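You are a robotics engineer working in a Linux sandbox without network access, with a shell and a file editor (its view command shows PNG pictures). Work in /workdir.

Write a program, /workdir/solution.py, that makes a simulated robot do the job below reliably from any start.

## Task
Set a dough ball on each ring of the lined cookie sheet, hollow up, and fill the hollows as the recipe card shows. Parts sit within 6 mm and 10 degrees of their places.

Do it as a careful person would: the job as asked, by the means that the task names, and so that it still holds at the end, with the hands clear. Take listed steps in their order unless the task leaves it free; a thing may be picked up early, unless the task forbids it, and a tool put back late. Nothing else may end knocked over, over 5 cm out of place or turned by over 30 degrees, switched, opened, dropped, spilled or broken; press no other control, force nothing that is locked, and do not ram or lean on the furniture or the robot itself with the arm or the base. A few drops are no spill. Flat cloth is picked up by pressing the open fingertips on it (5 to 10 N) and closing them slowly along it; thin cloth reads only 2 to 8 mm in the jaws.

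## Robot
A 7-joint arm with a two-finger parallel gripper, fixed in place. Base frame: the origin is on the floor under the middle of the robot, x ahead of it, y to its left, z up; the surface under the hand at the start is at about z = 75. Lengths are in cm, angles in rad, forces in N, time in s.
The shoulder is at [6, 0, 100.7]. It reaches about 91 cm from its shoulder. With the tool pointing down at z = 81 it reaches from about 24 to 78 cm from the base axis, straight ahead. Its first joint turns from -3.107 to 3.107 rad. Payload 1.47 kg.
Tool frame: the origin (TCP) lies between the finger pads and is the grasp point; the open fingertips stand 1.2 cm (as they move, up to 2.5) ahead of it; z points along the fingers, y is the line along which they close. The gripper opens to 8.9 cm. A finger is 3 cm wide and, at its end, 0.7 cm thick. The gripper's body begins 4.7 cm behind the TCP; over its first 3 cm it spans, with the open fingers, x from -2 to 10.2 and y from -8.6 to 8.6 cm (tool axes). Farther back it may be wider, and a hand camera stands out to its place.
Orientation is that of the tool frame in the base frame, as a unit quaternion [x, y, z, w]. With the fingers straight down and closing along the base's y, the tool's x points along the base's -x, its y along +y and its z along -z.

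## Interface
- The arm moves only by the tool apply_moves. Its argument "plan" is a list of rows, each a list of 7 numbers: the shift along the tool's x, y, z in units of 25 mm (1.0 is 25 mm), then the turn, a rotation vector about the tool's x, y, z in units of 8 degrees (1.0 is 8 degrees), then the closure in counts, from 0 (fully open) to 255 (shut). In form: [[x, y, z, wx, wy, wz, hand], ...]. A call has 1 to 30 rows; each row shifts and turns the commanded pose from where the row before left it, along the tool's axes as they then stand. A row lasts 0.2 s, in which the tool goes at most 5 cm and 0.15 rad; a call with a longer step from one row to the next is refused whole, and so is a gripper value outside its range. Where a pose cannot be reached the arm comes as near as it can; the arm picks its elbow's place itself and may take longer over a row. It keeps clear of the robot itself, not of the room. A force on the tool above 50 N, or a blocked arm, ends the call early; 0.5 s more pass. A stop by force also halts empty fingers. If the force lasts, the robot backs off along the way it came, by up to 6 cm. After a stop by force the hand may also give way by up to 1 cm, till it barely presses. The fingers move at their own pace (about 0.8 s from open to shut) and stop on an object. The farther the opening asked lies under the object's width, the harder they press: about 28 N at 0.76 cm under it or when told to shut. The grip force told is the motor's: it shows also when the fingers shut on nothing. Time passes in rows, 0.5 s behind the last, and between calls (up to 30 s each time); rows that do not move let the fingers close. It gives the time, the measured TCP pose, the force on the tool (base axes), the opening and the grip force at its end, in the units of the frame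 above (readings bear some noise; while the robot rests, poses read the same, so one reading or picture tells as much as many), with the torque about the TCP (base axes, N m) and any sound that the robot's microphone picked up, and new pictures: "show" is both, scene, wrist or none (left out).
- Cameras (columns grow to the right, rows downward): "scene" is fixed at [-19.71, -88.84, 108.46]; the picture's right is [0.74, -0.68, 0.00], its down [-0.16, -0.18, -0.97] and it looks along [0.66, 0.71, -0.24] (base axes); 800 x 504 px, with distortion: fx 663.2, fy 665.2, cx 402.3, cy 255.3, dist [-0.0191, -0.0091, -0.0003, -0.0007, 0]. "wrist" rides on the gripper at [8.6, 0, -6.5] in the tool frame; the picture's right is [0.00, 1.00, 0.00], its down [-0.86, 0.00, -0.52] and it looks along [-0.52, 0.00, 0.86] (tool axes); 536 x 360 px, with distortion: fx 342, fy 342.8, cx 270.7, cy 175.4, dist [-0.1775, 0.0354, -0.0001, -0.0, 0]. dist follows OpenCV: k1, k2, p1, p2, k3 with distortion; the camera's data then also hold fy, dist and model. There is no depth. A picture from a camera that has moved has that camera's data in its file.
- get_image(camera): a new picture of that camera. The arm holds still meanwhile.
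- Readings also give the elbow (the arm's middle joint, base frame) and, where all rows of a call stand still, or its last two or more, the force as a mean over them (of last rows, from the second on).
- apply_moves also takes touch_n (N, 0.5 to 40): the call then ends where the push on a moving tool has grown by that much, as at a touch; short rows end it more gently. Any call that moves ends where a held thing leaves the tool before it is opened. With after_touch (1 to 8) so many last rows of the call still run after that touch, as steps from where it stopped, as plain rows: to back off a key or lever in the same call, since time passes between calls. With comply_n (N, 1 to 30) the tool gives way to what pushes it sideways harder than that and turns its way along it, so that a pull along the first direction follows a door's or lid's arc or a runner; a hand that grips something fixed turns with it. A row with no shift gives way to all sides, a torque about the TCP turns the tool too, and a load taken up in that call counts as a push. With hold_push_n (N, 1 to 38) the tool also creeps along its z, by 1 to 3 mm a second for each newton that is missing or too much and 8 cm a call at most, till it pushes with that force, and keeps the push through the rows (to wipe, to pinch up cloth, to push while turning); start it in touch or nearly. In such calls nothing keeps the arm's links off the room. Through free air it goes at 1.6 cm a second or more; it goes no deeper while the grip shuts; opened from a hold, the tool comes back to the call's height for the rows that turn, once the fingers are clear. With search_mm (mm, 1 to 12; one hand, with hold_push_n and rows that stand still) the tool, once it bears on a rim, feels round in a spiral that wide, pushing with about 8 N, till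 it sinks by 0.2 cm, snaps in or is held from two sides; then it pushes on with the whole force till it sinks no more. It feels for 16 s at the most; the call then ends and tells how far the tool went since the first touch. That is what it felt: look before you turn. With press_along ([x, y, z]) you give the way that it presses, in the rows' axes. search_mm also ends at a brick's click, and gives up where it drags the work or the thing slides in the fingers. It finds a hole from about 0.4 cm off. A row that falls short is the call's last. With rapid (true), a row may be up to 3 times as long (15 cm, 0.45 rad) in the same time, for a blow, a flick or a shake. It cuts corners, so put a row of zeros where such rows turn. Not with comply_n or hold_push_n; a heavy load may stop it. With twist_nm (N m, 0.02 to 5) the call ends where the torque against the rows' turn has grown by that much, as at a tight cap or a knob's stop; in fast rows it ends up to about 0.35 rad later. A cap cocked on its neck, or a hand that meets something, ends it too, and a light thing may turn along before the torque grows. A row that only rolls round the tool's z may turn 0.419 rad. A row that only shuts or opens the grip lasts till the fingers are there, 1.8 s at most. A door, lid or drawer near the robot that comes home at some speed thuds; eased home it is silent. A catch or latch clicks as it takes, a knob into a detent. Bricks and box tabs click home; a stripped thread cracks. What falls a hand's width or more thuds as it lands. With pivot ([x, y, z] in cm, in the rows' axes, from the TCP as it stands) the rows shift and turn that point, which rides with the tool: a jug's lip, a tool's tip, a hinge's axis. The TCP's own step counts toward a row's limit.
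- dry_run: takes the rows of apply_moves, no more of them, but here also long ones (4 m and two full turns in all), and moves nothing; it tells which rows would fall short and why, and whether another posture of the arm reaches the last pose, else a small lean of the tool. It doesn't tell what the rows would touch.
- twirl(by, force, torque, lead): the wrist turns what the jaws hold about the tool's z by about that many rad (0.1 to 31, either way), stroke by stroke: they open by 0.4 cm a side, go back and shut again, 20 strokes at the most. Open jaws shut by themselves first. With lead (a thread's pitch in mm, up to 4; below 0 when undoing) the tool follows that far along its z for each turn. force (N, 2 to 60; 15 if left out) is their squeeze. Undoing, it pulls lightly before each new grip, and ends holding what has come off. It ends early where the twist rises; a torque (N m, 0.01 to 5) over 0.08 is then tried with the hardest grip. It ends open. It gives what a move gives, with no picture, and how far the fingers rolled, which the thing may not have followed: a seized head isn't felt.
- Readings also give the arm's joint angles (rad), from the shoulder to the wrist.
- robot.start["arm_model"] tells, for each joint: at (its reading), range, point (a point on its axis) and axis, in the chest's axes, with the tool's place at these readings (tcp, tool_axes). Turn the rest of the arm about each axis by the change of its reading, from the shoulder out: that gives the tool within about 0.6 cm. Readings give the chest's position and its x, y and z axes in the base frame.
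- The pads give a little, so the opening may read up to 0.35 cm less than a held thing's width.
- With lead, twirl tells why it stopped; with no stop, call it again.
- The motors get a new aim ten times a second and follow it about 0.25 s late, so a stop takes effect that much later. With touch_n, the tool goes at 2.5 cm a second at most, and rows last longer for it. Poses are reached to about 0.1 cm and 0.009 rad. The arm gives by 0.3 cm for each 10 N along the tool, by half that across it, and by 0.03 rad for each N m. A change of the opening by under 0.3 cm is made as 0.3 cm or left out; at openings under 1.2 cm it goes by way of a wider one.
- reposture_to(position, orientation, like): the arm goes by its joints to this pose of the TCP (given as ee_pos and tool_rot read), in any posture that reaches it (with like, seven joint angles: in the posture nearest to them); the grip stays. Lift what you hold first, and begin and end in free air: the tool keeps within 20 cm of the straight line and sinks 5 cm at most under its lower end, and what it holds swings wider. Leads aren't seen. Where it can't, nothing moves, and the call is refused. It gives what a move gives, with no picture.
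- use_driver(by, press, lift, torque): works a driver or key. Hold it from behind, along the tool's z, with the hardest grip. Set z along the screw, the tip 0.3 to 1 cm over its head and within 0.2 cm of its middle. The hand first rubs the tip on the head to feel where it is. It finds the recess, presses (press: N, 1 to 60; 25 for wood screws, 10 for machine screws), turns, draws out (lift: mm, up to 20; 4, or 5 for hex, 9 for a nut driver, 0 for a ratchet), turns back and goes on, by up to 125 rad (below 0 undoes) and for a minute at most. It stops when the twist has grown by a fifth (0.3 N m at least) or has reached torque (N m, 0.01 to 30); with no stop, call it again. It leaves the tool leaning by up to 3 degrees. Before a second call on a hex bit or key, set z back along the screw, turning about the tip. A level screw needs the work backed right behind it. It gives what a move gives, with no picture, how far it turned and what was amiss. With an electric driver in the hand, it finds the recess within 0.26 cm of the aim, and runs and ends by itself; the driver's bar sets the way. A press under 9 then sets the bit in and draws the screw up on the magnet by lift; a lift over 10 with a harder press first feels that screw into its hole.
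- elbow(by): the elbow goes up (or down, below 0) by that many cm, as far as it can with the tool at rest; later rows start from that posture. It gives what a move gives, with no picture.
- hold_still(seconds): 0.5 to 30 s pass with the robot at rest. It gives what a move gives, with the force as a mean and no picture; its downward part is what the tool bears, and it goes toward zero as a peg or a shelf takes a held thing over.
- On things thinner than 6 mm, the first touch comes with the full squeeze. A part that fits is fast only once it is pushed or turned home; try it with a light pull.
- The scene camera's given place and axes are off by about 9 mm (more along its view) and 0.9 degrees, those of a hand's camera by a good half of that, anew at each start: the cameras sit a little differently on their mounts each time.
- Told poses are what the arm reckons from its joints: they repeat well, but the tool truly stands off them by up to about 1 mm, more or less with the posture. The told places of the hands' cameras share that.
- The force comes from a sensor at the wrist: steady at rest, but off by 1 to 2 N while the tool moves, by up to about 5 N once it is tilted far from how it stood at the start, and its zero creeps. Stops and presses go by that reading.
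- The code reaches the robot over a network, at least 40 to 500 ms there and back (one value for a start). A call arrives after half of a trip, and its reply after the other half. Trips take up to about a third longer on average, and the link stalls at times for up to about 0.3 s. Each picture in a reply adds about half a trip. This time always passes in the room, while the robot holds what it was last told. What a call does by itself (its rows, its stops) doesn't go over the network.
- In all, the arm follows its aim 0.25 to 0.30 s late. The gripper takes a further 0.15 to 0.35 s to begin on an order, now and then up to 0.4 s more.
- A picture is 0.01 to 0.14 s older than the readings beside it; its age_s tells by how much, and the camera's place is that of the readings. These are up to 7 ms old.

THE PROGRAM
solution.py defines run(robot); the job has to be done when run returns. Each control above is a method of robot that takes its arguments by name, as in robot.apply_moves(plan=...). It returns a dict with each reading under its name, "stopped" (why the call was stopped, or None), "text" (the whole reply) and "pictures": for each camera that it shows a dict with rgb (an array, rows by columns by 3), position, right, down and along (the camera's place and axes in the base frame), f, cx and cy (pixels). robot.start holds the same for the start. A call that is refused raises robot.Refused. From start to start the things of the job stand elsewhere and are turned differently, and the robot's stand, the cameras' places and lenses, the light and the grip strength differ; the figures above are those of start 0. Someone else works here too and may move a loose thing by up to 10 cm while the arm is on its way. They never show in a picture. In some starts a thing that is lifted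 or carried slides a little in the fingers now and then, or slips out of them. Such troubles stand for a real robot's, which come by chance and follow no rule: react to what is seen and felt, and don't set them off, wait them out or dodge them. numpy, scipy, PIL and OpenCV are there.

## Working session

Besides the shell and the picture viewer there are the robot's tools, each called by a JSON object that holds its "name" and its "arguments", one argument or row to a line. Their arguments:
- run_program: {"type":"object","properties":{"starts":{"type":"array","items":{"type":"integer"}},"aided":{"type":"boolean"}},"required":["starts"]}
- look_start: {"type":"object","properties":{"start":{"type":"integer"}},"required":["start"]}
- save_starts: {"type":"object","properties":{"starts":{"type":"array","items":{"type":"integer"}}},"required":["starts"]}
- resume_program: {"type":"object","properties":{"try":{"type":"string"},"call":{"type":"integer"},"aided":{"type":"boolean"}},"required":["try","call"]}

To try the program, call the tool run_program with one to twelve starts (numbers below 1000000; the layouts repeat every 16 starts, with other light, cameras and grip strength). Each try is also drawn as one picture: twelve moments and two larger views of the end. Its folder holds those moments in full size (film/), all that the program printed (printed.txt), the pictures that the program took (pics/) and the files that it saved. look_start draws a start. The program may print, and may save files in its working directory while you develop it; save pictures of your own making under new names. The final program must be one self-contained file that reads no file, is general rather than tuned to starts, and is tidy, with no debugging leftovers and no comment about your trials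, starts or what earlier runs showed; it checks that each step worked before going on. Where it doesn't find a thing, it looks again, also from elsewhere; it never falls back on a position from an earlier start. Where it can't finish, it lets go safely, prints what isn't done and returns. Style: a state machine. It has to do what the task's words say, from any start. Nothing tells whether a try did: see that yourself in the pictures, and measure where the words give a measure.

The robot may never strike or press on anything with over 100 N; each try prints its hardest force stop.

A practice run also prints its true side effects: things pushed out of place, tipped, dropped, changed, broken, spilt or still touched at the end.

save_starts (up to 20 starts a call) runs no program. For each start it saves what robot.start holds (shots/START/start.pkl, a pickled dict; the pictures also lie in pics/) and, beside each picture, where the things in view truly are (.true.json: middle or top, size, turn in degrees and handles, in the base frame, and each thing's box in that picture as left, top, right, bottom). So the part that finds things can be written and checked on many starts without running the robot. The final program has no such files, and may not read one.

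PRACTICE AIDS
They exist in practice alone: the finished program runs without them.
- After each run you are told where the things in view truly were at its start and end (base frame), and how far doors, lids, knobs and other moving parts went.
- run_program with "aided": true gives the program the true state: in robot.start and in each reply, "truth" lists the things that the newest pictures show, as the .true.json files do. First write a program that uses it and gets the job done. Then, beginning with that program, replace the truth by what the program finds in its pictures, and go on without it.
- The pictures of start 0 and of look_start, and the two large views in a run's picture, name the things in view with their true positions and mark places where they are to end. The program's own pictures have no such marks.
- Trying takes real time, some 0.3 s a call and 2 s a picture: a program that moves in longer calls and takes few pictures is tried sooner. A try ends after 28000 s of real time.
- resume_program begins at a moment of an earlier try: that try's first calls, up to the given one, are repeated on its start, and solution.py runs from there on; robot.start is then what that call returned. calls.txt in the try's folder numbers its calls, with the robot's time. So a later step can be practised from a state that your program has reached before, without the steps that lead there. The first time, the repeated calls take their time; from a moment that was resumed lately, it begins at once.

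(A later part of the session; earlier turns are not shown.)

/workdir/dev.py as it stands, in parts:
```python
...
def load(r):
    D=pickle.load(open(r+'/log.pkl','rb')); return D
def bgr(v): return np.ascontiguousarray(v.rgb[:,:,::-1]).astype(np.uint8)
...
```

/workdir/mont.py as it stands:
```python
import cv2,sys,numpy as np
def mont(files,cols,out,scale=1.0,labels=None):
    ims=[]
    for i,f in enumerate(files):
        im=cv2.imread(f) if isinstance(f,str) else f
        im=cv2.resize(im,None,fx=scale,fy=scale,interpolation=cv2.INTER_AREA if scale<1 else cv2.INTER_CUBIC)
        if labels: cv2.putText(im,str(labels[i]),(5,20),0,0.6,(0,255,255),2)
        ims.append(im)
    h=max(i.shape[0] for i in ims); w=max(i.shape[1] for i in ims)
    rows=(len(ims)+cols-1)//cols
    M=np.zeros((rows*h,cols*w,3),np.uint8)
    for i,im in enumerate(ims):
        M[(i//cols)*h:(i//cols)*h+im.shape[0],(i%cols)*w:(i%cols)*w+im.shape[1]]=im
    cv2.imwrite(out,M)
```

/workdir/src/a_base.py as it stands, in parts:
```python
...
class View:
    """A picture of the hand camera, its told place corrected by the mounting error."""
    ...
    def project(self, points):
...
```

```bash
cd /workdir && grep -v '^     ' runs/006_start0/dbg.txt | grep -v 'GRASP\b.*->\|SET_DOWN ->' | cut -c1-330 | head -70; sed -n '/APPROACH/,$p' runs/006_start0/dbg.txt | head -32 | cut -c1-200
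```

```text
#6 t=12 FIND_SHEET -> CALIBRATE (0.2s) 
#18 t=30 CALIBRATE -> READ_CARD (0.3s) Sheet(centre=array([ 41.33, -20.14,  75.4 ]), facing=np.float64(-0.038874801832177876)) [0.298, -0.5797, -0.3825, 0.0009, 0.0092, 0.0013]
#20 t=34 READ_CARD -> SURVEY (0.0s) hcwwhhwwch
#52 t=96 SURVEY -> CHOOSE (4.7s) d(-22.9,1.2,77.20) d(-30.6,-1.4,77.20) d(-45.4,8.3,77.20) d(-37.2,-8.8,77.20) d(-23.6,-8.3,77.20) d(-43.3,-0.4,77.20) d(-30.0,7.6,77.20) d(-23.4,10.1,76.69) d(-48.2,-13.4,76.61) d(-37.7,8.4,77.20) h(35.7,0.2,76.60) h(22.1,2.1,76.60) w(29.1,-8.4,76.60) h(20.3,-6.4,76.60) w(38.9,-10.2,75.80) c(24.6
#54 t=104 APPROACH -> GRASP (0.1s) dough ball [43.47  2.67 77.2 ] uv [-22.87   1.25] tilt 0 ring 6 off 34.00 err [-0.03 -0.13  0.  ] tilt 0 | swing -5.74 lean 0.00 gap 5.7 offs [0.   0.   1.75] cost 0.00
#61 t=120 CARRY -> SET_DOWN (0.0s)  | swing -4.54 lean 0.00 gap 5.7 offs [0.   0.   1.75] cost 0.02
#67 t=128 CHECK -> CHOOSE (0.0s) dough ball [ 40.95 -31.21  76.6 ] uv [11.08  0.05] tilt 0 ring 6 off 0.05 err [-0.05 -0.01  0.  ] tilt 0
#69 t=132 APPROACH -> GRASP (0.1s) dough ball [34.03  3.75 77.2 ] uv [-23.59  -8.23] tilt 0 ring 2 off 34.27 err [ 0.03 -0.05  0.  ] tilt 0 | swing -5.42 lean 0.00 gap 5.7 offs [0.   0.   1.75] cost 0.00
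#75 t=146 CARRY -> SET_DOWN (0.0s)  | swing -5.34 lean 0.00 gap 5.7 offs [0.   0.   1.75] cost 0.03
#81 t=156 CHECK -> CHOOSE (0.0s) dough ball [ 47.48 -27.77  76.6 ] uv [7.39 6.44] tilt 0 ring 2 off 0.03 err [-0.02 -0.07  0.  ] tilt 0
#84 t=167 APPROACH -> GRASP (0.2s) dough ball [52.41  2.84 76.69] uv [-23.4   10.17] tilt 30 ring 9 off 34.98 err [ 0.11 -0.06 -0.11] tilt 27 | swing -0.38 lean 0.08 gap 5.7 offs [0.   0.   2.05] cost 1.90
#90 t=183 CARRY -> SET_DOWN (0.1s)  | swing -1.98 lean 0.08 gap 5.7 offs [0.   0.   2.05] cost 0.26
#96 t=191 CHECK -> CHOOSE (0.0s) dough ball [ 35.45 -26.9   76.6 ] uv [ 6.98 -5.61] tilt 0 ring 9 off 0.90 err [-0.05 -0.2   0.  ] tilt 0
#98 t=193 APPROACH -> GRASP (0.1s) dough ball [ 35.44 -26.91  76.61] uv [ 7.   -5.62] tilt 0 ring 9 off 0.88 err [-0.06 -0.21  0.01] tilt 0 | swing -1.98 lean 0.00 gap 5.7 offs [0.   0.   1.75] cost 0.00
#104 t=204 CARRY -> SET_DOWN (0.0s)  | swing -1.98 lean 0.00 gap 5.7 offs [0.   0.   1.75] cost 0.00
#110 t=212 CHECK -> CHOOSE (0.0s) dough ball [ 34.67 -27.33  76.6 ] uv [ 7.45 -6.38] tilt 0 ring 9 off 0.06 err [-0.03 -0.13  0.  ] tilt 0
#112 t=216 APPROACH -> GRASP (0.1s) dough ball [41.15 10.41 77.2 ] uv [-30.52  -1.37] tilt 0 ring 5 off 34.25 err [ 0.05 -0.09  0.  ] tilt 0 | swing -3.02 lean 0.00 gap 5.7 offs [0.   0.   1.75] cost 0.00
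#118 t=230 CARRY -> SET_DOWN (0.0s)  | swing -2.14 lean 0.00 gap 5.7 offs [0.   0.   1.75] cost 0.00
#124 t=239 CHECK -> CHOOSE (0.0s) dough ball [ 41.08 -24.    76.6 ] uv [ 3.87 -0.11] tilt 0 ring 5 off 0.20 err [-0.02 -0.1   0.  ] tilt 0
#126 t=244 APPROACH -> GRASP (0.1s) dough ball [50.15  9.54 77.2 ] uv [-30.     7.66] tilt 0 ring 8 off 33.14 err [ 0.05 -0.06  0.  ] tilt 0 | swing -0.70 lean 0.00 gap 5.7 offs [0.   0.   1.75] cost 0.00
#132 t=259 CARRY -> SET_DOWN (0.0s)  | swing -2.14 lean 0.00 gap 5.7 offs [0.   0.   1.75] cost 0.09
#138 t=267 CHECK -> CHOOSE (0.0s) dough ball [ 35.16 -19.88  76.6 ] uv [-0.02 -6.18] tilt 0 ring 8 off 0.23 err [-0.04 -0.18  0.  ] tilt 0
#140 t=271 APPROACH -> GRASP (0.1s) dough ball [34.04 17.36 77.2 ] uv [-37.18  -8.74] tilt 0 ring 1 off 40.15 err [ 0.04 -0.14  0.  ] tilt 0 | swing -3.26 lean 0.00 gap 5.7 offs [0.   0.   1.75] cost 0.00
#147 t=288 CARRY -> SET_DOWN (0.0s)  | swing -5.42 lean 0.00 gap 5.7 offs [0.   0.   1.75] cost 0.13
#153 t=296 CHECK -> CHOOSE (0.0s) dough ball [ 47.91 -20.37  76.6 ] uv [-0.02  6.58] tilt 0 ring 1 off 0.17 err [ 0.01 -0.07  0.  ] tilt 0
#156 t=308 APPROACH -> GRASP (0.1s) dough ball [51.25 17.15 77.2 ] uv [-37.65   8.46] tilt 0 ring 4 off 34.99 err [ 0.05 -0.05 -0.  ] tilt 0 | swing -0.38 lean 0.00 gap 5.7 offs [0.   0.   1.75] cost 0.00
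#162 t=324 CARRY -> SET_DOWN (0.0s)  | swing -0.38 lean 0.00 gap 5.7 offs [0.   0.   1.75] cost 0.03
#168 t=333 CHECK -> CHOOSE (0.0s) dough ball [ 41.38 -16.36  76.6 ] uv [-3.78 -0.1 ] tilt 0 ring 4 off 0.12 err [ 0.08 -0.06  0.  ] tilt 0
#170 t=336 APPROACH -> GRASP (0.1s) dough ball [42.67 23.13 77.2 ] uv [-43.29  -0.34] tilt 0 ring 0 off 36.52 err [ 0.07 -0.07  0.  ] tilt 0 | swing -1.34 lean 0.00 gap 5.7 offs [0.   0.   1.75] cost 0.00
#177 t=356 CARRY -> SET_DOWN (0.0s)  | swing -5.58 lean 0.00 gap 5.7 offs [0.   0.   1.75] cost 0.20
#183 t=365 CHECK -> CHOOSE (0.0s) dough ball [ 47.96 -13.05  76.6 ] uv [-7.34  6.35] tilt 0 ring 0 off 0.09 err [-0.04 -0.05  0.  ] tilt 0
#186 t=376 APPROACH -> GRASP (0.1s) dough ball [51.5  24.93 77.2 ] uv [-45.43   8.41] tilt 0 ring 7 off 40.82 err [0.1  0.03 0.  ] tilt 0 | swing -0.54 lean 0.00 gap 5.7 offs [0.   0.   1.75] cost 0.00
#192 t=393 CARRY -> SET_DOWN (0.0s)  | swing -2.38 lean 0.00 gap 5.7 offs [0.   0.   1.75] cost 0.11
#198 t=401 CHECK -> CHOOSE (0.0s) dough ball [ 35.34 -12.59  76.6 ] uv [-7.31 -6.29] tilt 0 ring 7 off 0.15 err [ 0.04 -0.19  0.  ] tilt 0
#200 t=406 APPROACH -> GRASP (0.2s) dough ball [29.88 28.56 76.61] uv [-48.22 -13.33] tilt 20 ring 3 off 39.44 err [-0.02 -0.04  0.01] tilt 19 | swing -3.66 lean 0.00 gap 5.7 offs [0.   0.   2.05] cost 1.20
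#206 t=421 CARRY -> SET_DOWN (0.0s)  | swing -1.90 lean 0.00 gap 5.7 offs [0.   0.   2.05] cost 0.03
#212 t=430 CHECK -> CHOOSE (0.0s) dough ball [41.92 -8.98 76.6 ] uv [-11.17   0.15] tilt 0 ring 3 off 0.17 err [ 0.02 -0.08  0.  ] tilt 0
#214 t=434 APPROACH -> GRASP (0.3s) white drop [ 31.83 -48.81  76.58] uv [29.01 -8.38] tilt 0 ring 6 off 19.78  | swing -1.10 lean 0.00 gap 3.1 offs [0.   0.   2.15] cost 0.00
#222 t=449 CARRY -> SET_DOWN (0.0s)  | swing -1.42 lean 0.00 gap 3.1 offs [0.   0.   2.15] cost 0.00
#228 t=456 CHECK -> CHOOSE (0.1s) white drop [ 40.77 -31.58  77.5 ] uv [11.45 -0.12] tilt 0 ring 6 off 0.37 
#230 t=459 APPROACH -> GRASP (0.3s) hazelnut [ 40.19 -55.77  76.58] uv [35.65  0.24] tilt 0 ring 9 off 29.02  | swing -1.10 lean 0.00 gap 3.0 offs [0.   0.   2.15] cost 0.00
#238 t=475 CARRY -> SET_DOWN (0.0s)  | swing -1.34 lean 0.00 gap 3.0 offs [0.   0.   2.15] cost 0.00
#244 t=483 CHECK -> CHOOSE (0.1s) hazelnut [ 34.54 -27.67  77.5 ] uv [ 7.78 -6.49] tilt 0 ring 9 off 0.39 
#246 t=487 APPROACH -> GRASP (0.3s) white drop [ 29.65 -58.65  75.79] uv [ 38.93 -10.18] tilt 0 ring 2 off 35.63  | swing -1.50 lean 0.00 gap 3.1 offs [0.   0.   2.15] cost 0.00
#252 t=505 CARRY -> SEARCH (0.0s)  | swing -1.50 lean 0.00 gap 3.1 offs [0.   0.   2.15] cost 0.00
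#263 t=528 SEARCH -> CHOOSE (2.7s) d(-11.2,0.2,76.60) c(24.6,-8.8,76.60) w(24.1,-3.0,76.60) c(31.9,1.5,76.60) w(36.0,6.0,76.60) h(27.4,9.2,75.80) d(-7.4,-6.4,76.60) d(-7.3,6.3,76.60) d(7.4,6.4,76.60) d(0.0,6.5,76.60) d(7.4,-6.4,76.60) d(11.1,0.0,76.60) d(-0.1,-6.2,76.60) d(3.8,-0.2,76.60) d(-3.8,-0.2,76.60) h(7.5,-6.5,77.50) h(2
#265 t=534 APPROACH -> GRASP (0.4s) white drop [ 37.41 -44.13  76.59] uv [24.12 -2.99] tilt 0 ring 6 off 13.36 err [ 0.01 -0.13 -0.01] tilt 0 | swing -4.38 lean 0.00 gap 3.1 offs [0.   0.   2.15] cost 0.00
#273 t=548 CARRY -> SET_DOWN (0.0s)  | swing -4.62 lean 0.00 gap 3.1 offs [0.   0.   2.15] cost 0.00
#278 t=554 CHECK -> SEARCH (0.1s) white drop [ 40.92 -31.16  77.5 ] uv [11.03  0.02] tilt 0 ring 6 off 0.07 err [ 0.02 -0.06 -2.  ] tilt 0
#289 t=576 SEARCH -> CHOOSE (2.3s) d(-11.2,0.2,76.60) c(31.9,1.5,76.60) w(36.0,6.0,76.60) h(27.4,9.2,75.80) d(-7.4,-6.4,76.60) d(-7.3,6.3,76.60) d(7.4,6.4,76.60) d(3.8,-0.2,76.60) d(7.4,-6.4,76.60) d(-0.1,-6.2,76.60) d(-3.8,-0.2,76.60) d(-0.0,6.5,76.60) d(11.1,0.0,76.60) h(22.0,2.2,76.60) h(7.4,-6.5,77.50) h(20.3,-6.4,76.60) c(2
#291 t=582 APPROACH -> GRASP (0.3s) white drop [ 45.96 -56.33  76.59] uv [35.98  6.03] tilt 0 ring 6 off 25.60 err [-0.04 -0.03 -0.01] tilt 0 | swing -4.54 lean 0.00 gap 3.1 offs [0.   0.   2.15] cost 0.00
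#299 t=598 CARRY -> SET_DOWN (0.0s)  | swing -4.78 lean 0.00 gap 3.1 offs [0.   0.   2.15] cost 0.00
#304 t=603 CHECK -> SEARCH (0.1s) white drop [ 40.93 -31.23  77.5 ] uv [11.1   0.03] tilt 0 ring 6 off 0.03 err [-0.07 -0.13 -2.  ] tilt 0
#315 t=626 SEARCH -> CHOOSE (2.4s) d(-11.2,0.2,76.60) c(31.9,1.5,76.60) h(27.4,9.2,75.80) d(-7.4,-6.4,76.60) d(-7.3,6.3,76.60) d(7.4,6.4,76.60) d(7.4,-6.4,76.60) d(0.0,6.5,76.60) d(-0.1,-6.3,76.60) d(-3.8,-0.2,76.60) d(3.8,-0.2,76.60) d(11.1,0.0,76.60) h(22.0,2.2,76.60) h(20.3,-6.4,76.60) c(24.6,-8.8,76.60) w(6.1,-2.1,76.20) h(7
#317 t=636 APPROACH -> SEARCH (0.8s) white drop [ 38.98 -26.11  76.2 ] uv [ 6.05 -2.12] tilt 0 ring 6 off 5.48 err [-0.02 -0.01 -0.  ] tilt 0 | swing -1.88 lean 0.00 gap 3.1 offs [0.7  0.   2.15] cost 7.30
#327 t=655 SEARCH -> CHOOSE (2.6s) d(-11.2,0.2,76.60) c(31.9,1.5,76.60) h(27.4,9.2,75.80) h(22.0,2.2,76.60) c(24.6,-8.8,76.60) d(7.4,6.4,76.60) d(-7.4,-6.4,76.60) d(7.4,-6.4,76.60) d(-3.8,-0.2,76.60) d(-7.3,6.3,76.60) d(0.0,6.5,76.60) d(-0.1,-6.2,76.60) d(3.8,-0.2,76.60) d(11.1,0.0,76.60) h(20.3,-6.4,76.60) h(7.5,-6.5,77.50) w(6
#329 t=665 APPROACH -> SEARCH (0.8s) white drop [ 38.99 -26.18  76.2 ] uv [ 6.12 -2.11] tilt 0 ring 6 off 5.40 err [-0.01 -0.08 -0.  ] tilt 0 | swing -1.88 lean 0.00 gap 2.4 offs [0.7  0.   2.15] cost 7.41
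#339 t=683 SEARCH -> CHOOSE (2.4s) d(-11.2,0.2,76.60) c(31.9,1.5,76.60) h(27.4,9.2,75.80) h(22.0,2.2,76.60) c(24.6,-8.8,76.60) d(7.4,6.4,76.60) d(7.4,-6.4,76.60) d(0.0,6.5,76.60) d(-7.4,-6.3,76.60) d(-7.3,6.3,76.60) d(-3.8,-0.2,76.60) d(-0.1,-6.2,76.60) d(3.8,-0.2,76.60) d(11.1,0.1,76.60) h(20.3,-6.4,76.60) h(7.5,-6.4,77.50) w(6
#341 t=693 APPROACH -> SEARCH (0.8s) white drop [ 39.02 -26.17  76.2 ] uv [ 6.12 -2.08] tilt 0 ring 6 off 5.40 err [ 0.02 -0.07 -0.  ] tilt 0 | swing -1.88 lean 0.00 gap 2.4 offs [0.7  0.   2.15] cost 7.24
#351 t=711 SEARCH -> CHOOSE (2.3s) d(-11.2,0.2,76.60) c(31.9,1.5,76.60) h(27.4,9.2,75.80) h(22.0,2.2,76.60) c(24.6,-8.8,76.60) d(7.4,6.4,76.60) d(7.4,-6.4,76.60) d(-7.4,-6.4,76.60) d(-0.0,6.5,76.60) d(-3.8,-0.2,76.60) d(-7.3,6.3,76.60) d(-0.1,-6.2,76.60) d(3.8,-0.2,76.60) d(11.1,0.0,76.60) h(20.3,-6.4,76.60) h(7.5,-6.5,77.50) w(
#353 t=718 APPROACH -> SEARCH (0.8s) white drop [ 38.99 -26.17  76.2 ] uv [ 6.11 -2.11] tilt 0 ring 6 off 5.42 err [-0.01 -0.07 -0.  ] tilt 0 | swing -5.08 lean 0.00 gap 3.1 offs [-0.7   0.    2.15] cost 7.27
#364 t=741 SEARCH -> CHOOSE (2.6s) d(-11.2,0.2,76.60) c(31.9,1.5,76.60) h(27.4,9.2,75.80) h(22.0,2.2,76.60) c(24.6,-8.8,76.60) d(7.4,6.4,76.60) d(0.0,6.5,76.60) d(7.4,-6.4,76.60) d(-7.4,-6.4,76.60) d(-3.8,-0.2,76.60) d(-7.3,6.3,76.60) d(-0.1,-6.2,76.60) d(3.8,-0.2,76.60) d(11.1,0.1,76.60) h(20.3,-6.4,76.60) h(7.5,-6.5,77.50) w(6
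#366 t=751 APPROACH -> SEARCH (0.8s) white drop [ 39.   -26.17  76.2 ] uv [ 6.11 -2.09] tilt 0 ring 6 off 5.41 err [ 0.   -0.07 -0.  ] tilt 0 | swing -1.88 lean 0.00 gap 2.4 offs [0.7  0.   2.15] cost 7.40
#376 t=770 SEARCH -> CHOOSE (2.4s) d(-11.2,0.2,76.60) c(31.9,1.5,76.60) h(27.4,9.2,75.80) h(22.0,2.2,76.60) c(24.6,-8.8,76.60) d(-0.0,6.5,76.60) d(-7.4,-6.3,76.60) d(7.4,6.4,76.60) d(-3.8,-0.2,76.60) d(7.4,-6.4,76.60) d(-7.4,6.3,76.60) d(-0.1,-6.2,76.60) d(3.8,-0.2,76.60) d(11.1,0.1,76.60) h(7.5,-6.5,77.50) h(20.3,-6.4,76.60) w(
#378 t=780 APPROACH -> SEARCH (0.8s) white drop [ 39.05 -26.14  76.2 ] uv [ 6.08 -2.05] tilt 0 ring 6 off 5.42 err [ 0.05 -0.04 -0.  ] tilt 0 | swing -1.88 lean 0.00 gap 3.1 offs [0.7  0.   2.15] cost 7.09
#388 t=798 SEARCH -> CHOOSE (2.4s) d(-11.2,0.2,76.60) c(31.9,1.5,76.60) h(27.4,9.2,75.80) h(22.0,2.2,76.60) c(24.6,-8.8,76.60) d(7.4,6.4,76.60) d(-7.4,-6.4,76.60) d(7.4,-6.4,76.60) d(-7.4,6.3,76.60) d(-0.0,6.5,76.60) d(-3.8,-0.2,76.60) d(-0.1,-6.2,76.60) d(3.8,-0.2,76.60) d(11.1,0.1,76.60) h(20.3,-6.4,76.60) h(7.5,-6.5,77.50) w(
#390 t=808 APPROACH -> SEARCH (0.8s) white drop [ 39.03 -26.14  76.2 ] uv [ 6.09 -2.07] tilt 0 ring 6 off 5.42 err [ 0.03 -0.04 -0.  ] tilt 0 | swing -1.88 lean 0.00 gap 2.4 offs [0.7  0.   2.15] cost 7.16
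#400 t=826 SEARCH -> CHOOSE (2.7s) d(-11.2,0.2,76.60) c(31.9,1.5,76.60) h(27.4,9.2,75.80) h(22.0,2.2,76.60) c(24.6,-8.8,76.60) d(7.4,6.4,76.60) d(-0.0,6.5,76.60) d(-3.8,-0.1,76.60) d(-7.4,-6.3,76.60) d(7.4,-6.4,76.60) d(-7.4,6.3,76.60) d(-0.1,-6.2,76.60) d(3.8,-0.1,76.60) d(11.1,0.1,76.60) h(20.3,-6.3,76.60) h(7.5,-6.4,77.50) w(
#402 t=836 APPROACH -> SEARCH (0.9s) white drop [ 39.04 -26.15  76.2 ] uv [ 6.09 -2.05] tilt 0 ring 6 off 5.41 err [ 0.04 -0.05 -0.  ] tilt 0 | swing -1.88 lean 0.00 gap 2.4 offs [0.7  0.   2.15] cost 7.22
#412 t=855 SEARCH -> CHOOSE (2.6s) d(-11.2,0.2,76.60) c(31.9,1.5,76.60) h(27.4,9.2,75.80) h(22.0,2.2,76.60) c(24.6,-8.8,76.60) d(-0.1,6.5,76.60) d(7.4,6.4,76.60) d(7.3,-6.4,76.60) d(-3.8,-0.1,76.60) d(-7.5,-6.3,76.60) d(-7.4,6.3,76.60) d(-0.1,-6.2,76.60) d(3.8,-0.1,76.60) d(11.1,0.1,76.60) h(20.2,-6.3,76.60) h(7.5,-6.4,77.50) w(
#54 t=104 APPROACH -> GRASP (0.1s) dough ball [43.47  2.67 77.2 ] uv [-22.87   1.25] tilt 0 ring 6 off 34.00 err [-0.03 -0.13  0.  ] tilt 0 | swing -5.74 lean 0.00 gap 5.7 offs [0.   0.   1.75] cost 0
     #55 apply 5 ee [43.46  2.7  82.12] F [0.1, 0.0, 0.2] gap 5.68 sq 0.1  
     #56 apply 17 ee [43.48  2.7  78.96] F [0.0, 0.4, 0.0] gap 5.68 sq 0.1  
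     #57 apply 1 ee [43.48  2.7  78.95] F [0.1, 0.0, -0.1] gap 4.76 sq 0.1 stopped in row 1: the held thing left the tool; the commanded pose is now the measured one 
     #58 apply 1 ee [43.49  2.7  78.98] F [-0.1, 0.5, 0.6] gap 3.67 sq 4.0  
#58 t=113 GRASP -> CARRY (0.0s) 
     #59 apply 6 ee [43.47  2.68 82.33] F [-0.2, 0.2, -0.4] gap 3.67 sq 2.9  
     #60 apply 20 ee [ 40.97 -31.27  82.29] F [-0.1, -0.3, -0.3] gap 3.67 sq 3.5  
#61 t=120 CARRY -> SET_DOWN (0.0s)  | swing -4.54 lean 0.00 gap 5.7 offs [0.   0.   1.75] cost 0.02
     #62 apply 8 ee [ 40.96 -31.23  79.31] F [-0.4, 0.5, -0.8] gap 3.67 sq 3.4  
     #63 apply 10 ee [ 40.93 -31.22  78.37] F [0.1, 0.0, -0.9] gap 3.67 sq 4.0  
     #64 apply 1 ee [ 40.95 -31.2   78.35] F [0.0, 0.4, 0.2] gap 5.75 sq 0.2  
     #65 apply 4 ee [ 40.86 -31.24  80.81] F [0.2, 0.1, 0.1] gap 5.75 sq 0.1  
#65 t=127 SET_DOWN -> CHECK (0.0s) 
#67 t=128 CHECK -> CHOOSE (0.0s) dough ball [ 40.95 -31.21  76.6 ] uv [11.08  0.05] tilt 0 ring 6 off 0.05 err [-0.05 -0.01  0.  ] tilt 0
#69 t=132 APPROACH -> GRASP (0.1s) dough ball [34.03  3.75 77.2 ] uv [-23.59  -8.23] tilt 0 ring 2 off 34.27 err [ 0.03 -0.05  0.  ] tilt 0 | swing -5.42 lean 0.00 gap 5.7 offs [0.   0.   1.75] cost 0
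     #70 apply 5 ee [34.08  3.75 82.13] F [0.0, 0.0, 0.0] gap 5.75 sq 0.1  
     #71 apply 17 ee [34.03  3.74 78.86] F [-0.4, 0.2, -0.1] gap 5.75 sq 0.0  
     #72 apply 1 ee [34.03  3.74 78.89] F [-0.4, 0.1, 0.7] gap 3.94 sq 2.5  
#72 t=139 GRASP -> CARRY (0.0s) 
     #73 apply 6 ee [34.02  3.72 82.29] F [-0.3, -0.1, -1.0] gap 3.91 sq 1.5  
     #74 apply 24 ee [ 47.5  -27.75  82.23] F [0.4, 0.5, -0.4] gap 3.91 sq 2.2  
#75 t=146 CARRY -> SET_DOWN (0.0s)  | swing -5.34 lean 0.00 gap 5.7 offs [0.   0.   1.75] cost 0.03
     #76 apply 8 ee [ 47.53 -27.74  79.28] F [0.0, 0.0, -0.4] gap 3.91 sq 1.3  
     #77 apply 10 ee [ 47.47 -27.77  78.32] F [-0.7, 0.2, -0.3] gap 3.91 sq 1.4  
     #78 apply 1 ee [ 47.47 -27.76  78.31] F [-0.7, 0.4, 0.2] gap 5.71 sq 0.1  
     #79 apply 4 ee [ 47.48 -27.77  80.77] F [-0.1, -0.2, -0.3] gap 5.71 sq 0.1  
#79 t=154 SET_DOWN -> CHECK (0.0s) 
#81 t=156 CHECK -> CHOOSE (0.0s) dough ball [ 47.48 -27.77  76.6 ] uv [7.39 6.44] tilt 0 ring 2 off 0.03 err [-0.02 -0.07  0.  ] tilt 0
#84 t=167 APPROACH -> GRASP (0.2s) dough ball [52.41  2.84 76.69] uv [-23.4   10.17] tilt 30 ring 9 off 34.98 err [ 0.11 -0.06 -0.11] tilt 27 | swing -0.38 lean 0.08 gap 5.7 offs [0.   0.   2.05] cost
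     #85 apply 5 ee [52.26  2.87 81.85] F [0.4, 0.4, -0.1] gap 5.71 sq 0.1  
     #86 apply 17 ee [52.38  2.78 78.7 ] F [-0.1, 0.5, 0.4] gap 5.71 sq 0.0  
```

View /workdir/runs/006_start0/film.png

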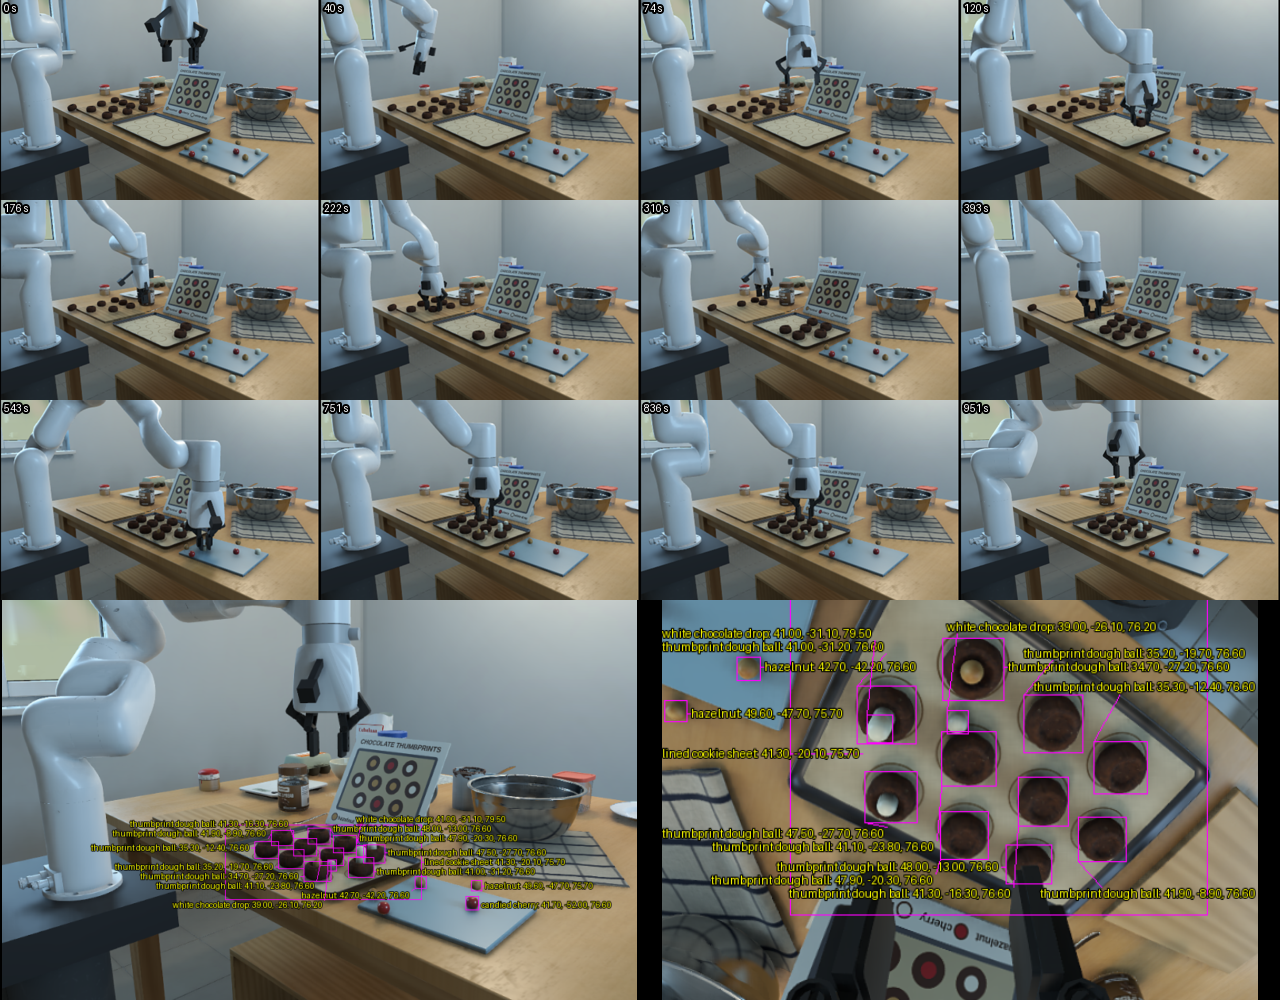

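```bash
cd /workdir && sed -n '/^#214 /,/^#315 /p' runs/006_start0/dbg.txt | cut -c1-250; grep -c 'left the tool' runs/006_start0/dbg.txt; sed -n '/^#84 /,/^#96 /p' runs/006_start0/dbg.txt | cut -c1-200
cat >> dev.py <<'E'
def logviews(r):
    L=load(r)['log']
    for d in L: d['v']=View(d['pic'],L[-1]['mount'],d['gap'],L[-1]['liner'])
    return L
def crop(v,p,h=70):
    x,y=np.clip(v.project(np.array(p,float)),0,(535,359)).astype(int); return cv2.copyMakeBorder(bgr(v),h,h,h,h,0)[y:y+2*h,x:x+2*h].copy()
E
cat > t3.py <<'E'
exec(open('dev.py').read())
L=logviews('runs/006_start0'); S=[d for d in L if d['n'] in (20,61,67,90,96,214,222,228,238,244,273,317)]
mont([bgr(d['v']) for d in S],4,'v/a.png',.85,['%d %s'%(d['n'],d['tag']) for d in S])
E
python t3.py
```

```text
#214 t=434 APPROACH -> GRASP (0.3s) white drop [ 31.83 -48.81  76.58] uv [29.01 -8.38] tilt 0 ring 6 off 19.78  | swing -1.10 lean 0.00 gap 3.1 offs [0.   0.   2.15] cost 0.00
     #215 apply 5 ee [ 31.78 -48.8   81.63] F [-0.2, 0.0, -0.2] gap 3.16 sq 0.0  
     #216 apply 17 ee [ 31.81 -48.76  78.42] F [-0.2, 0.1, 0.0] gap 3.16 sq 0.0  
     #217 apply 1 ee [ 31.81 -48.75  78.42] F [0.1, 0.1, -0.1] gap 1.87 sq 0.0  
     #218 apply 1 ee [ 31.81 -48.75  78.42] F [-0.1, 0.0, -0.2] gap 1.63 sq 1.1  
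     #219 apply 1 ee [ 31.81 -48.75  78.42] F [0.0, 0.3, 0.0] gap 1.63 sq 8.2  
#219 t=444 GRASP -> CARRY (0.0s) 
     #220 apply 6 ee [ 31.83 -48.74  82.03] F [0.1, 0.5, -0.2] gap 1.63 sq 8.7  
     #221 apply 12 ee [ 40.99 -31.18  82.08] F [-0.1, 0.1, 0.1] gap 1.63 sq 8.6  
#222 t=449 CARRY -> SET_DOWN (0.0s)  | swing -1.42 lean 0.00 gap 3.1 offs [0.   0.   2.15] cost 0.00
     #223 apply 2 ee [ 40.97 -31.21  81.25] F [0.2, 0.8, -0.4] gap 1.63 sq 8.6  
     #224 apply 10 ee [ 40.92 -31.21  80.28] F [-0.5, 0.7, 1.2] gap 1.63 sq 8.8  
     #225 apply 1 ee [ 40.92 -31.21  80.26] F [-0.4, 0.7, 0.1] gap 3.13 sq 0.1  
     #226 apply 4 ee [ 40.93 -31.15  82.73] F [-0.2, 0.3, -0.6] gap 3.13 sq 0.0  
#226 t=455 SET_DOWN -> CHECK (0.0s) 
#228 t=456 CHECK -> CHOOSE (0.1s) white drop [ 40.77 -31.58  77.5 ] uv [11.45 -0.12] tilt 0 ring 6 off 0.37 
#230 t=459 APPROACH -> GRASP (0.3s) hazelnut [ 40.19 -55.77  76.58] uv [35.65  0.24] tilt 0 ring 9 off 29.02  | swing -1.10 lean 0.00 gap 3.0 offs [0.   0.   2.15] cost 0.00
     #231 apply 5 ee [ 40.11 -55.79  81.67] F [0.3, 0.0, -0.2] gap 3.03 sq 0.1  
     #232 apply 17 ee [ 40.12 -55.75  78.42] F [-0.1, 0.6, 0.4] gap 3.03 sq 0.0  
     #233 apply 1 ee [ 40.11 -55.74  78.4 ] F [-0.1, 0.4, 0.4] gap 1.9 sq 0.0  
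     #234 apply 1 ee [ 40.11 -55.75  78.4 ] F [-0.3, 0.2, 0.4] gap 1.63 sq 0.1  
     #235 apply 1 ee [ 40.11 -55.75  78.4 ] F [-0.2, 0.3, 0.1] gap 1.56 sq 6.0  
#235 t=470 GRASP -> CARRY (0.0s) 
     #236 apply 6 ee [ 40.15 -55.78  82.05] F [-0.1, 0.1, -0.1] gap 1.56 sq 5.9  
     #237 apply 17 ee [ 34.64 -27.27  82.03] F [0.1, 0.2, -0.4] gap 1.56 sq 6.1  
#238 t=475 CARRY -> SET_DOWN (0.0s)  | swing -1.34 lean 0.00 gap 3.0 offs [0.   0.   2.15] cost 0.00
     #239 apply 2 ee [ 34.65 -27.33  81.21] F [0.4, 0.1, -0.2] gap 1.56 sq 5.8  
     #240 apply 10 ee [ 34.67 -27.37  80.33] F [0.3, -0.2, -0.3] gap 1.56 sq 5.6 stopped in row 10: the force on the tool changed by as much as was asked; the commanded pose now lies on the row's line, as far along as the tool got 
     #241 apply 1 ee [ 34.67 -27.36  80.33] F [0.5, -0.1, -0.5] gap 2.96 sq 0.0  
     #242 apply 4 ee [ 34.64 -27.36  82.84] F [0.0, 0.7, -0.8] gap 2.96 sq 0.1  
#242 t=482 SET_DOWN -> CHECK (0.0s) 
#244 t=483 CHECK -> CHOOSE (0.1s) hazelnut [ 34.54 -27.67  77.5 ] uv [ 7.78 -6.49] tilt 0 ring 9 off 0.39 
#246 t=487 APPROACH -> GRASP (0.3s) white drop [ 29.65 -58.65  75.79] uv [ 38.93 -10.18] tilt 0 ring 2 off 35.63  | swing -1.50 lean 0.00 gap 3.1 offs [0.   0.   2.15] cost 0.00
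     #247 apply 5 ee [ 29.69 -58.64  81.28] F [-0.1, 0.3, -0.5] gap 3.16 sq 0.0  
     #248 apply 17 ee [ 29.71 -58.68  78.08] F [-0.1, 0.2, -0.1] gap 3.16 sq 0.0  
     #249 apply 1 ee [ 29.71 -58.68  78.09] F [-0.1, 0.4, 0.2] gap 1.84 sq 0.2  
     #250 apply 1 ee [ 29.71 -58.68  78.09] F [-0.1, 0.3, -0.1] gap 1.6 sq 1.3  
#250 t=496 GRASP -> CARRY (0.0s) 
     #251 apply 8 ee [ 29.76 -58.62  82.41] F [-0.1, 0.6, -0.6] gap 1.6 sq 1.5  
     #252 apply 30 ee [ 47.52 -27.6   82.2 ] F [-0.4, 0.6, -0.4] gap 1.6 sq 0.5  
#252 t=505 CARRY -> SEARCH (0.0s)  | swing -1.50 lean 0.00 gap 3.1 offs [0.   0.   2.15] cost 0.00
#263 t=528 SEARCH -> CHOOSE (2.7s) d(-11.2,0.2,76.60) c(24.6,-8.8,76.60) w(24.1,-3.0,76.60) c(31.9,1.5,76.60) w(36.0,6.0,76.60) h(27.4,9.2,75.80) d(-7.4,-6.4,76.60) d(-7.3,6.3,76.60) d(7.4,6.4,76.60) d(0.0,6.5,76.60) d(7.4,-6.4,76.60) d(11.1,0.0,76.6
#265 t=534 APPROACH -> GRASP (0.4s) white drop [ 37.41 -44.13  76.59] uv [24.12 -2.99] tilt 0 ring 6 off 13.36 err [ 0.01 -0.13 -0.01] tilt 0 | swing -4.38 lean 0.00 gap 3.1 offs [0.   0.   2.15] cost 0.00
     #266 apply 5 ee [ 37.41 -44.    81.96] F [-0.2, 0.7, 0.1] gap 3.16 sq 0.2  
     #267 apply 17 ee [ 37.45 -44.08  78.79] F [-0.3, -0.2, -0.2] gap 3.16 sq 0.0  
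     #268 apply 1 ee [ 37.44 -44.09  78.78] F [-0.1, -0.2, -0.2] gap 1.84 sq 0.0  
     #269 apply 1 ee [ 37.44 -44.09  78.78] F [-0.1, 0.1, -0.2] gap 1.56 sq 0.2  
     #270 apply 1 ee [ 37.44 -44.08  78.78] F [-0.3, 0.1, -0.1] gap 1.56 sq 7.1  
#270 t=544 GRASP -> CARRY (0.0s) 
     #271 apply 6 ee [ 37.42 -44.    82.29] F [-0.1, 0.1, -0.4] gap 1.56 sq 6.6  
     #272 apply 9 ee [ 40.89 -31.11  82.2 ] F [0.0, 0.6, -0.3] gap 1.56 sq 6.3  
#273 t=548 CARRY -> SET_DOWN (0.0s)  | swing -4.62 lean 0.00 gap 3.1 offs [0.   0.   2.15] cost 0.00
     #274 apply 2 ee [ 40.92 -31.15  81.68] F [0.1, 0.2, 0.2] gap 1.56 sq 6.7 stopped in row 2: the force on the tool changed by as much as was asked; the commanded pose now lies on the row's line, as far along as the tool got 
     #275 apply 1 ee [ 40.92 -31.14  81.69] F [0.2, 0.0, -0.2] gap 3.09 sq 0.0  
     #276 apply 4 ee [ 40.89 -31.11  84.2 ] F [0.4, 0.5, -0.3] gap 3.09 sq 0.0  
#276 t=552 SET_DOWN -> CHECK (0.0s) 
#278 t=554 CHECK -> SEARCH (0.1s) white drop [ 40.92 -31.16  77.5 ] uv [11.03  0.02] tilt 0 ring 6 off 0.07 err [ 0.02 -0.06 -2.  ] tilt 0
#289 t=576 SEARCH -> CHOOSE (2.3s) d(-11.2,0.2,76.60) c(31.9,1.5,76.60) w(36.0,6.0,76.60) h(27.4,9.2,75.80) d(-7.4,-6.4,76.60) d(-7.3,6.3,76.60) d(7.4,6.4,76.60) d(3.8,-0.2,76.60) d(7.4,-6.4,76.60) d(-0.1,-6.2,76.60) d(-3.8,-0.2,76.60) d(-0.0,6.5,76.
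#291 t=582 APPROACH -> GRASP (0.3s) white drop [ 45.96 -56.33  76.59] uv [35.98  6.03] tilt 0 ring 6 off 25.60 err [-0.04 -0.03 -0.01] tilt 0 | swing -4.54 lean 0.00 gap 3.1 offs [0.   0.   2.15] cost 0.00
     #292 apply 5 ee [ 46.04 -56.3   81.93] F [-0.2, -0.3, 0.1] gap 3.13 sq 0.0  
     #293 apply 17 ee [ 46.06 -56.28  78.69] F [0.0, 0.5, -0.1] gap 3.13 sq 0.0  
     #294 apply 1 ee [ 46.   -56.35  78.7 ] F [0.1, -0.1, -0.4] gap 1.9 sq 0.1  
     #295 apply 1 ee [ 46.   -56.35  78.7 ] F [0.2, 0.1, -0.4] gap 1.6 sq 0.4  
     #296 apply 1 ee [ 46.   -56.35  78.7 ] F [0.1, 0.2, -0.2] gap 1.6 sq 8.5  
#296 t=592 GRASP -> CARRY (0.0s) 
     #297 apply 6 ee [ 46.02 -56.34  82.26] F [0.1, -0.1, -0.3] gap 1.6 sq 8.1  
     #298 apply 15 ee [ 40.96 -31.22  82.29] F [0.7, 0.7, -0.2] gap 1.6 sq 8.1  
#299 t=598 CARRY -> SET_DOWN (0.0s)  | swing -4.78 lean 0.00 gap 3.1 offs [0.   0.   2.15] cost 0.00
     #300 apply 3 ee [ 40.94 -31.23  81.65] F [0.0, 0.5, 0.1] gap 1.6 sq 8.4 stopped in row 3: the force on the tool changed by as much as was asked; the commanded pose now lies on the row's line, as far along as the tool got 
     #301 apply 1 ee [ 40.94 -31.23  81.65] F [0.0, 0.7, 0.1] gap 3.13 sq 0.0  
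     #302 apply 4 ee [ 40.89 -31.19  84.16] F [0.3, 0.4, -0.2] gap 3.13 sq 0.1  
#302 t=602 SET_DOWN -> CHECK (0.0s) 
#304 t=603 CHECK -> SEARCH (0.1s) white drop [ 40.93 -31.23  77.5 ] uv [11.1   0.03] tilt 0 ring 6 off 0.03 err [-0.07 -0.13 -2.  ] tilt 0
#315 t=626 SEARCH -> CHOOSE (2.4s) d(-11.2,0.2,76.60) c(31.9,1.5,76.60) h(27.4,9.2,75.80) d(-7.4,-6.4,76.60) d(-7.3,6.3,76.60) d(7.4,6.4,76.60) d(7.4,-6.4,76.60) d(0.0,6.5,76.60) d(-0.1,-6.3,76.60) d(-3.8,-0.2,76.60) d(3.8,-0.2,76.60) d(11.1,0.0,76.6
2
#84 t=167 APPROACH -> GRASP (0.2s) dough ball [52.41  2.84 76.69] uv [-23.4   10.17] tilt 30 ring 9 off 34.98 err [ 0.11 -0.06 -0.11] tilt 27 | swing -0.38 lean 0.08 gap 5.7 offs [0.   0.   2.05] cost
     #85 apply 5 ee [52.26  2.87 81.85] F [0.4, 0.4, -0.1] gap 5.71 sq 0.1  
     #86 apply 17 ee [52.38  2.78 78.7 ] F [-0.1, 0.5, 0.4] gap 5.71 sq 0.0  
     #87 apply 1 ee [52.4   2.78 78.75] F [0.2, 0.3, 1.2] gap 3.91 sq 2.7  
#87 t=174 GRASP -> CARRY (0.0s) 
     #88 apply 6 ee [52.34  2.83 82.19] F [-0.1, 0.0, -0.5] gap 3.91 sq 2.3  
     #89 apply 28 ee [ 34.82 -27.24  82.14] F [0.0, 0.4, -0.5] gap 3.91 sq 2.9  
#90 t=183 CARRY -> SET_DOWN (0.1s)  | swing -1.98 lean 0.08 gap 5.7 offs [0.   0.   2.05] cost 0.26
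     #91 apply 7 ee [ 34.82 -27.15  79.47] F [-0.3, -0.4, -0.7] gap 3.91 sq 1.7  
     #92 apply 10 ee [ 34.84 -27.23  78.88] F [-0.3, 0.5, -1.0] gap 3.91 sq 2.2 stopped in row 9: the force on the tool changed by as much as was asked; the commanded pose now lies on the row's line, 
     #93 apply 1 ee [ 34.86 -27.2   78.88] F [-0.2, 0.2, -0.6] gap 5.68 sq 0.1  
     #94 apply 4 ee [ 34.86 -27.19  81.36] F [-0.4, 0.6, -0.2] gap 5.68 sq 0.0  
#94 t=190 SET_DOWN -> CHECK (0.0s) 
#96 t=191 CHECK -> CHOOSE (0.0s) dough ball [ 35.45 -26.9   76.6 ] uv [ 6.98 -5.61] tilt 0 ring 9 off 0.90 err [-0.05 -0.2   0.  ] tilt 0
```

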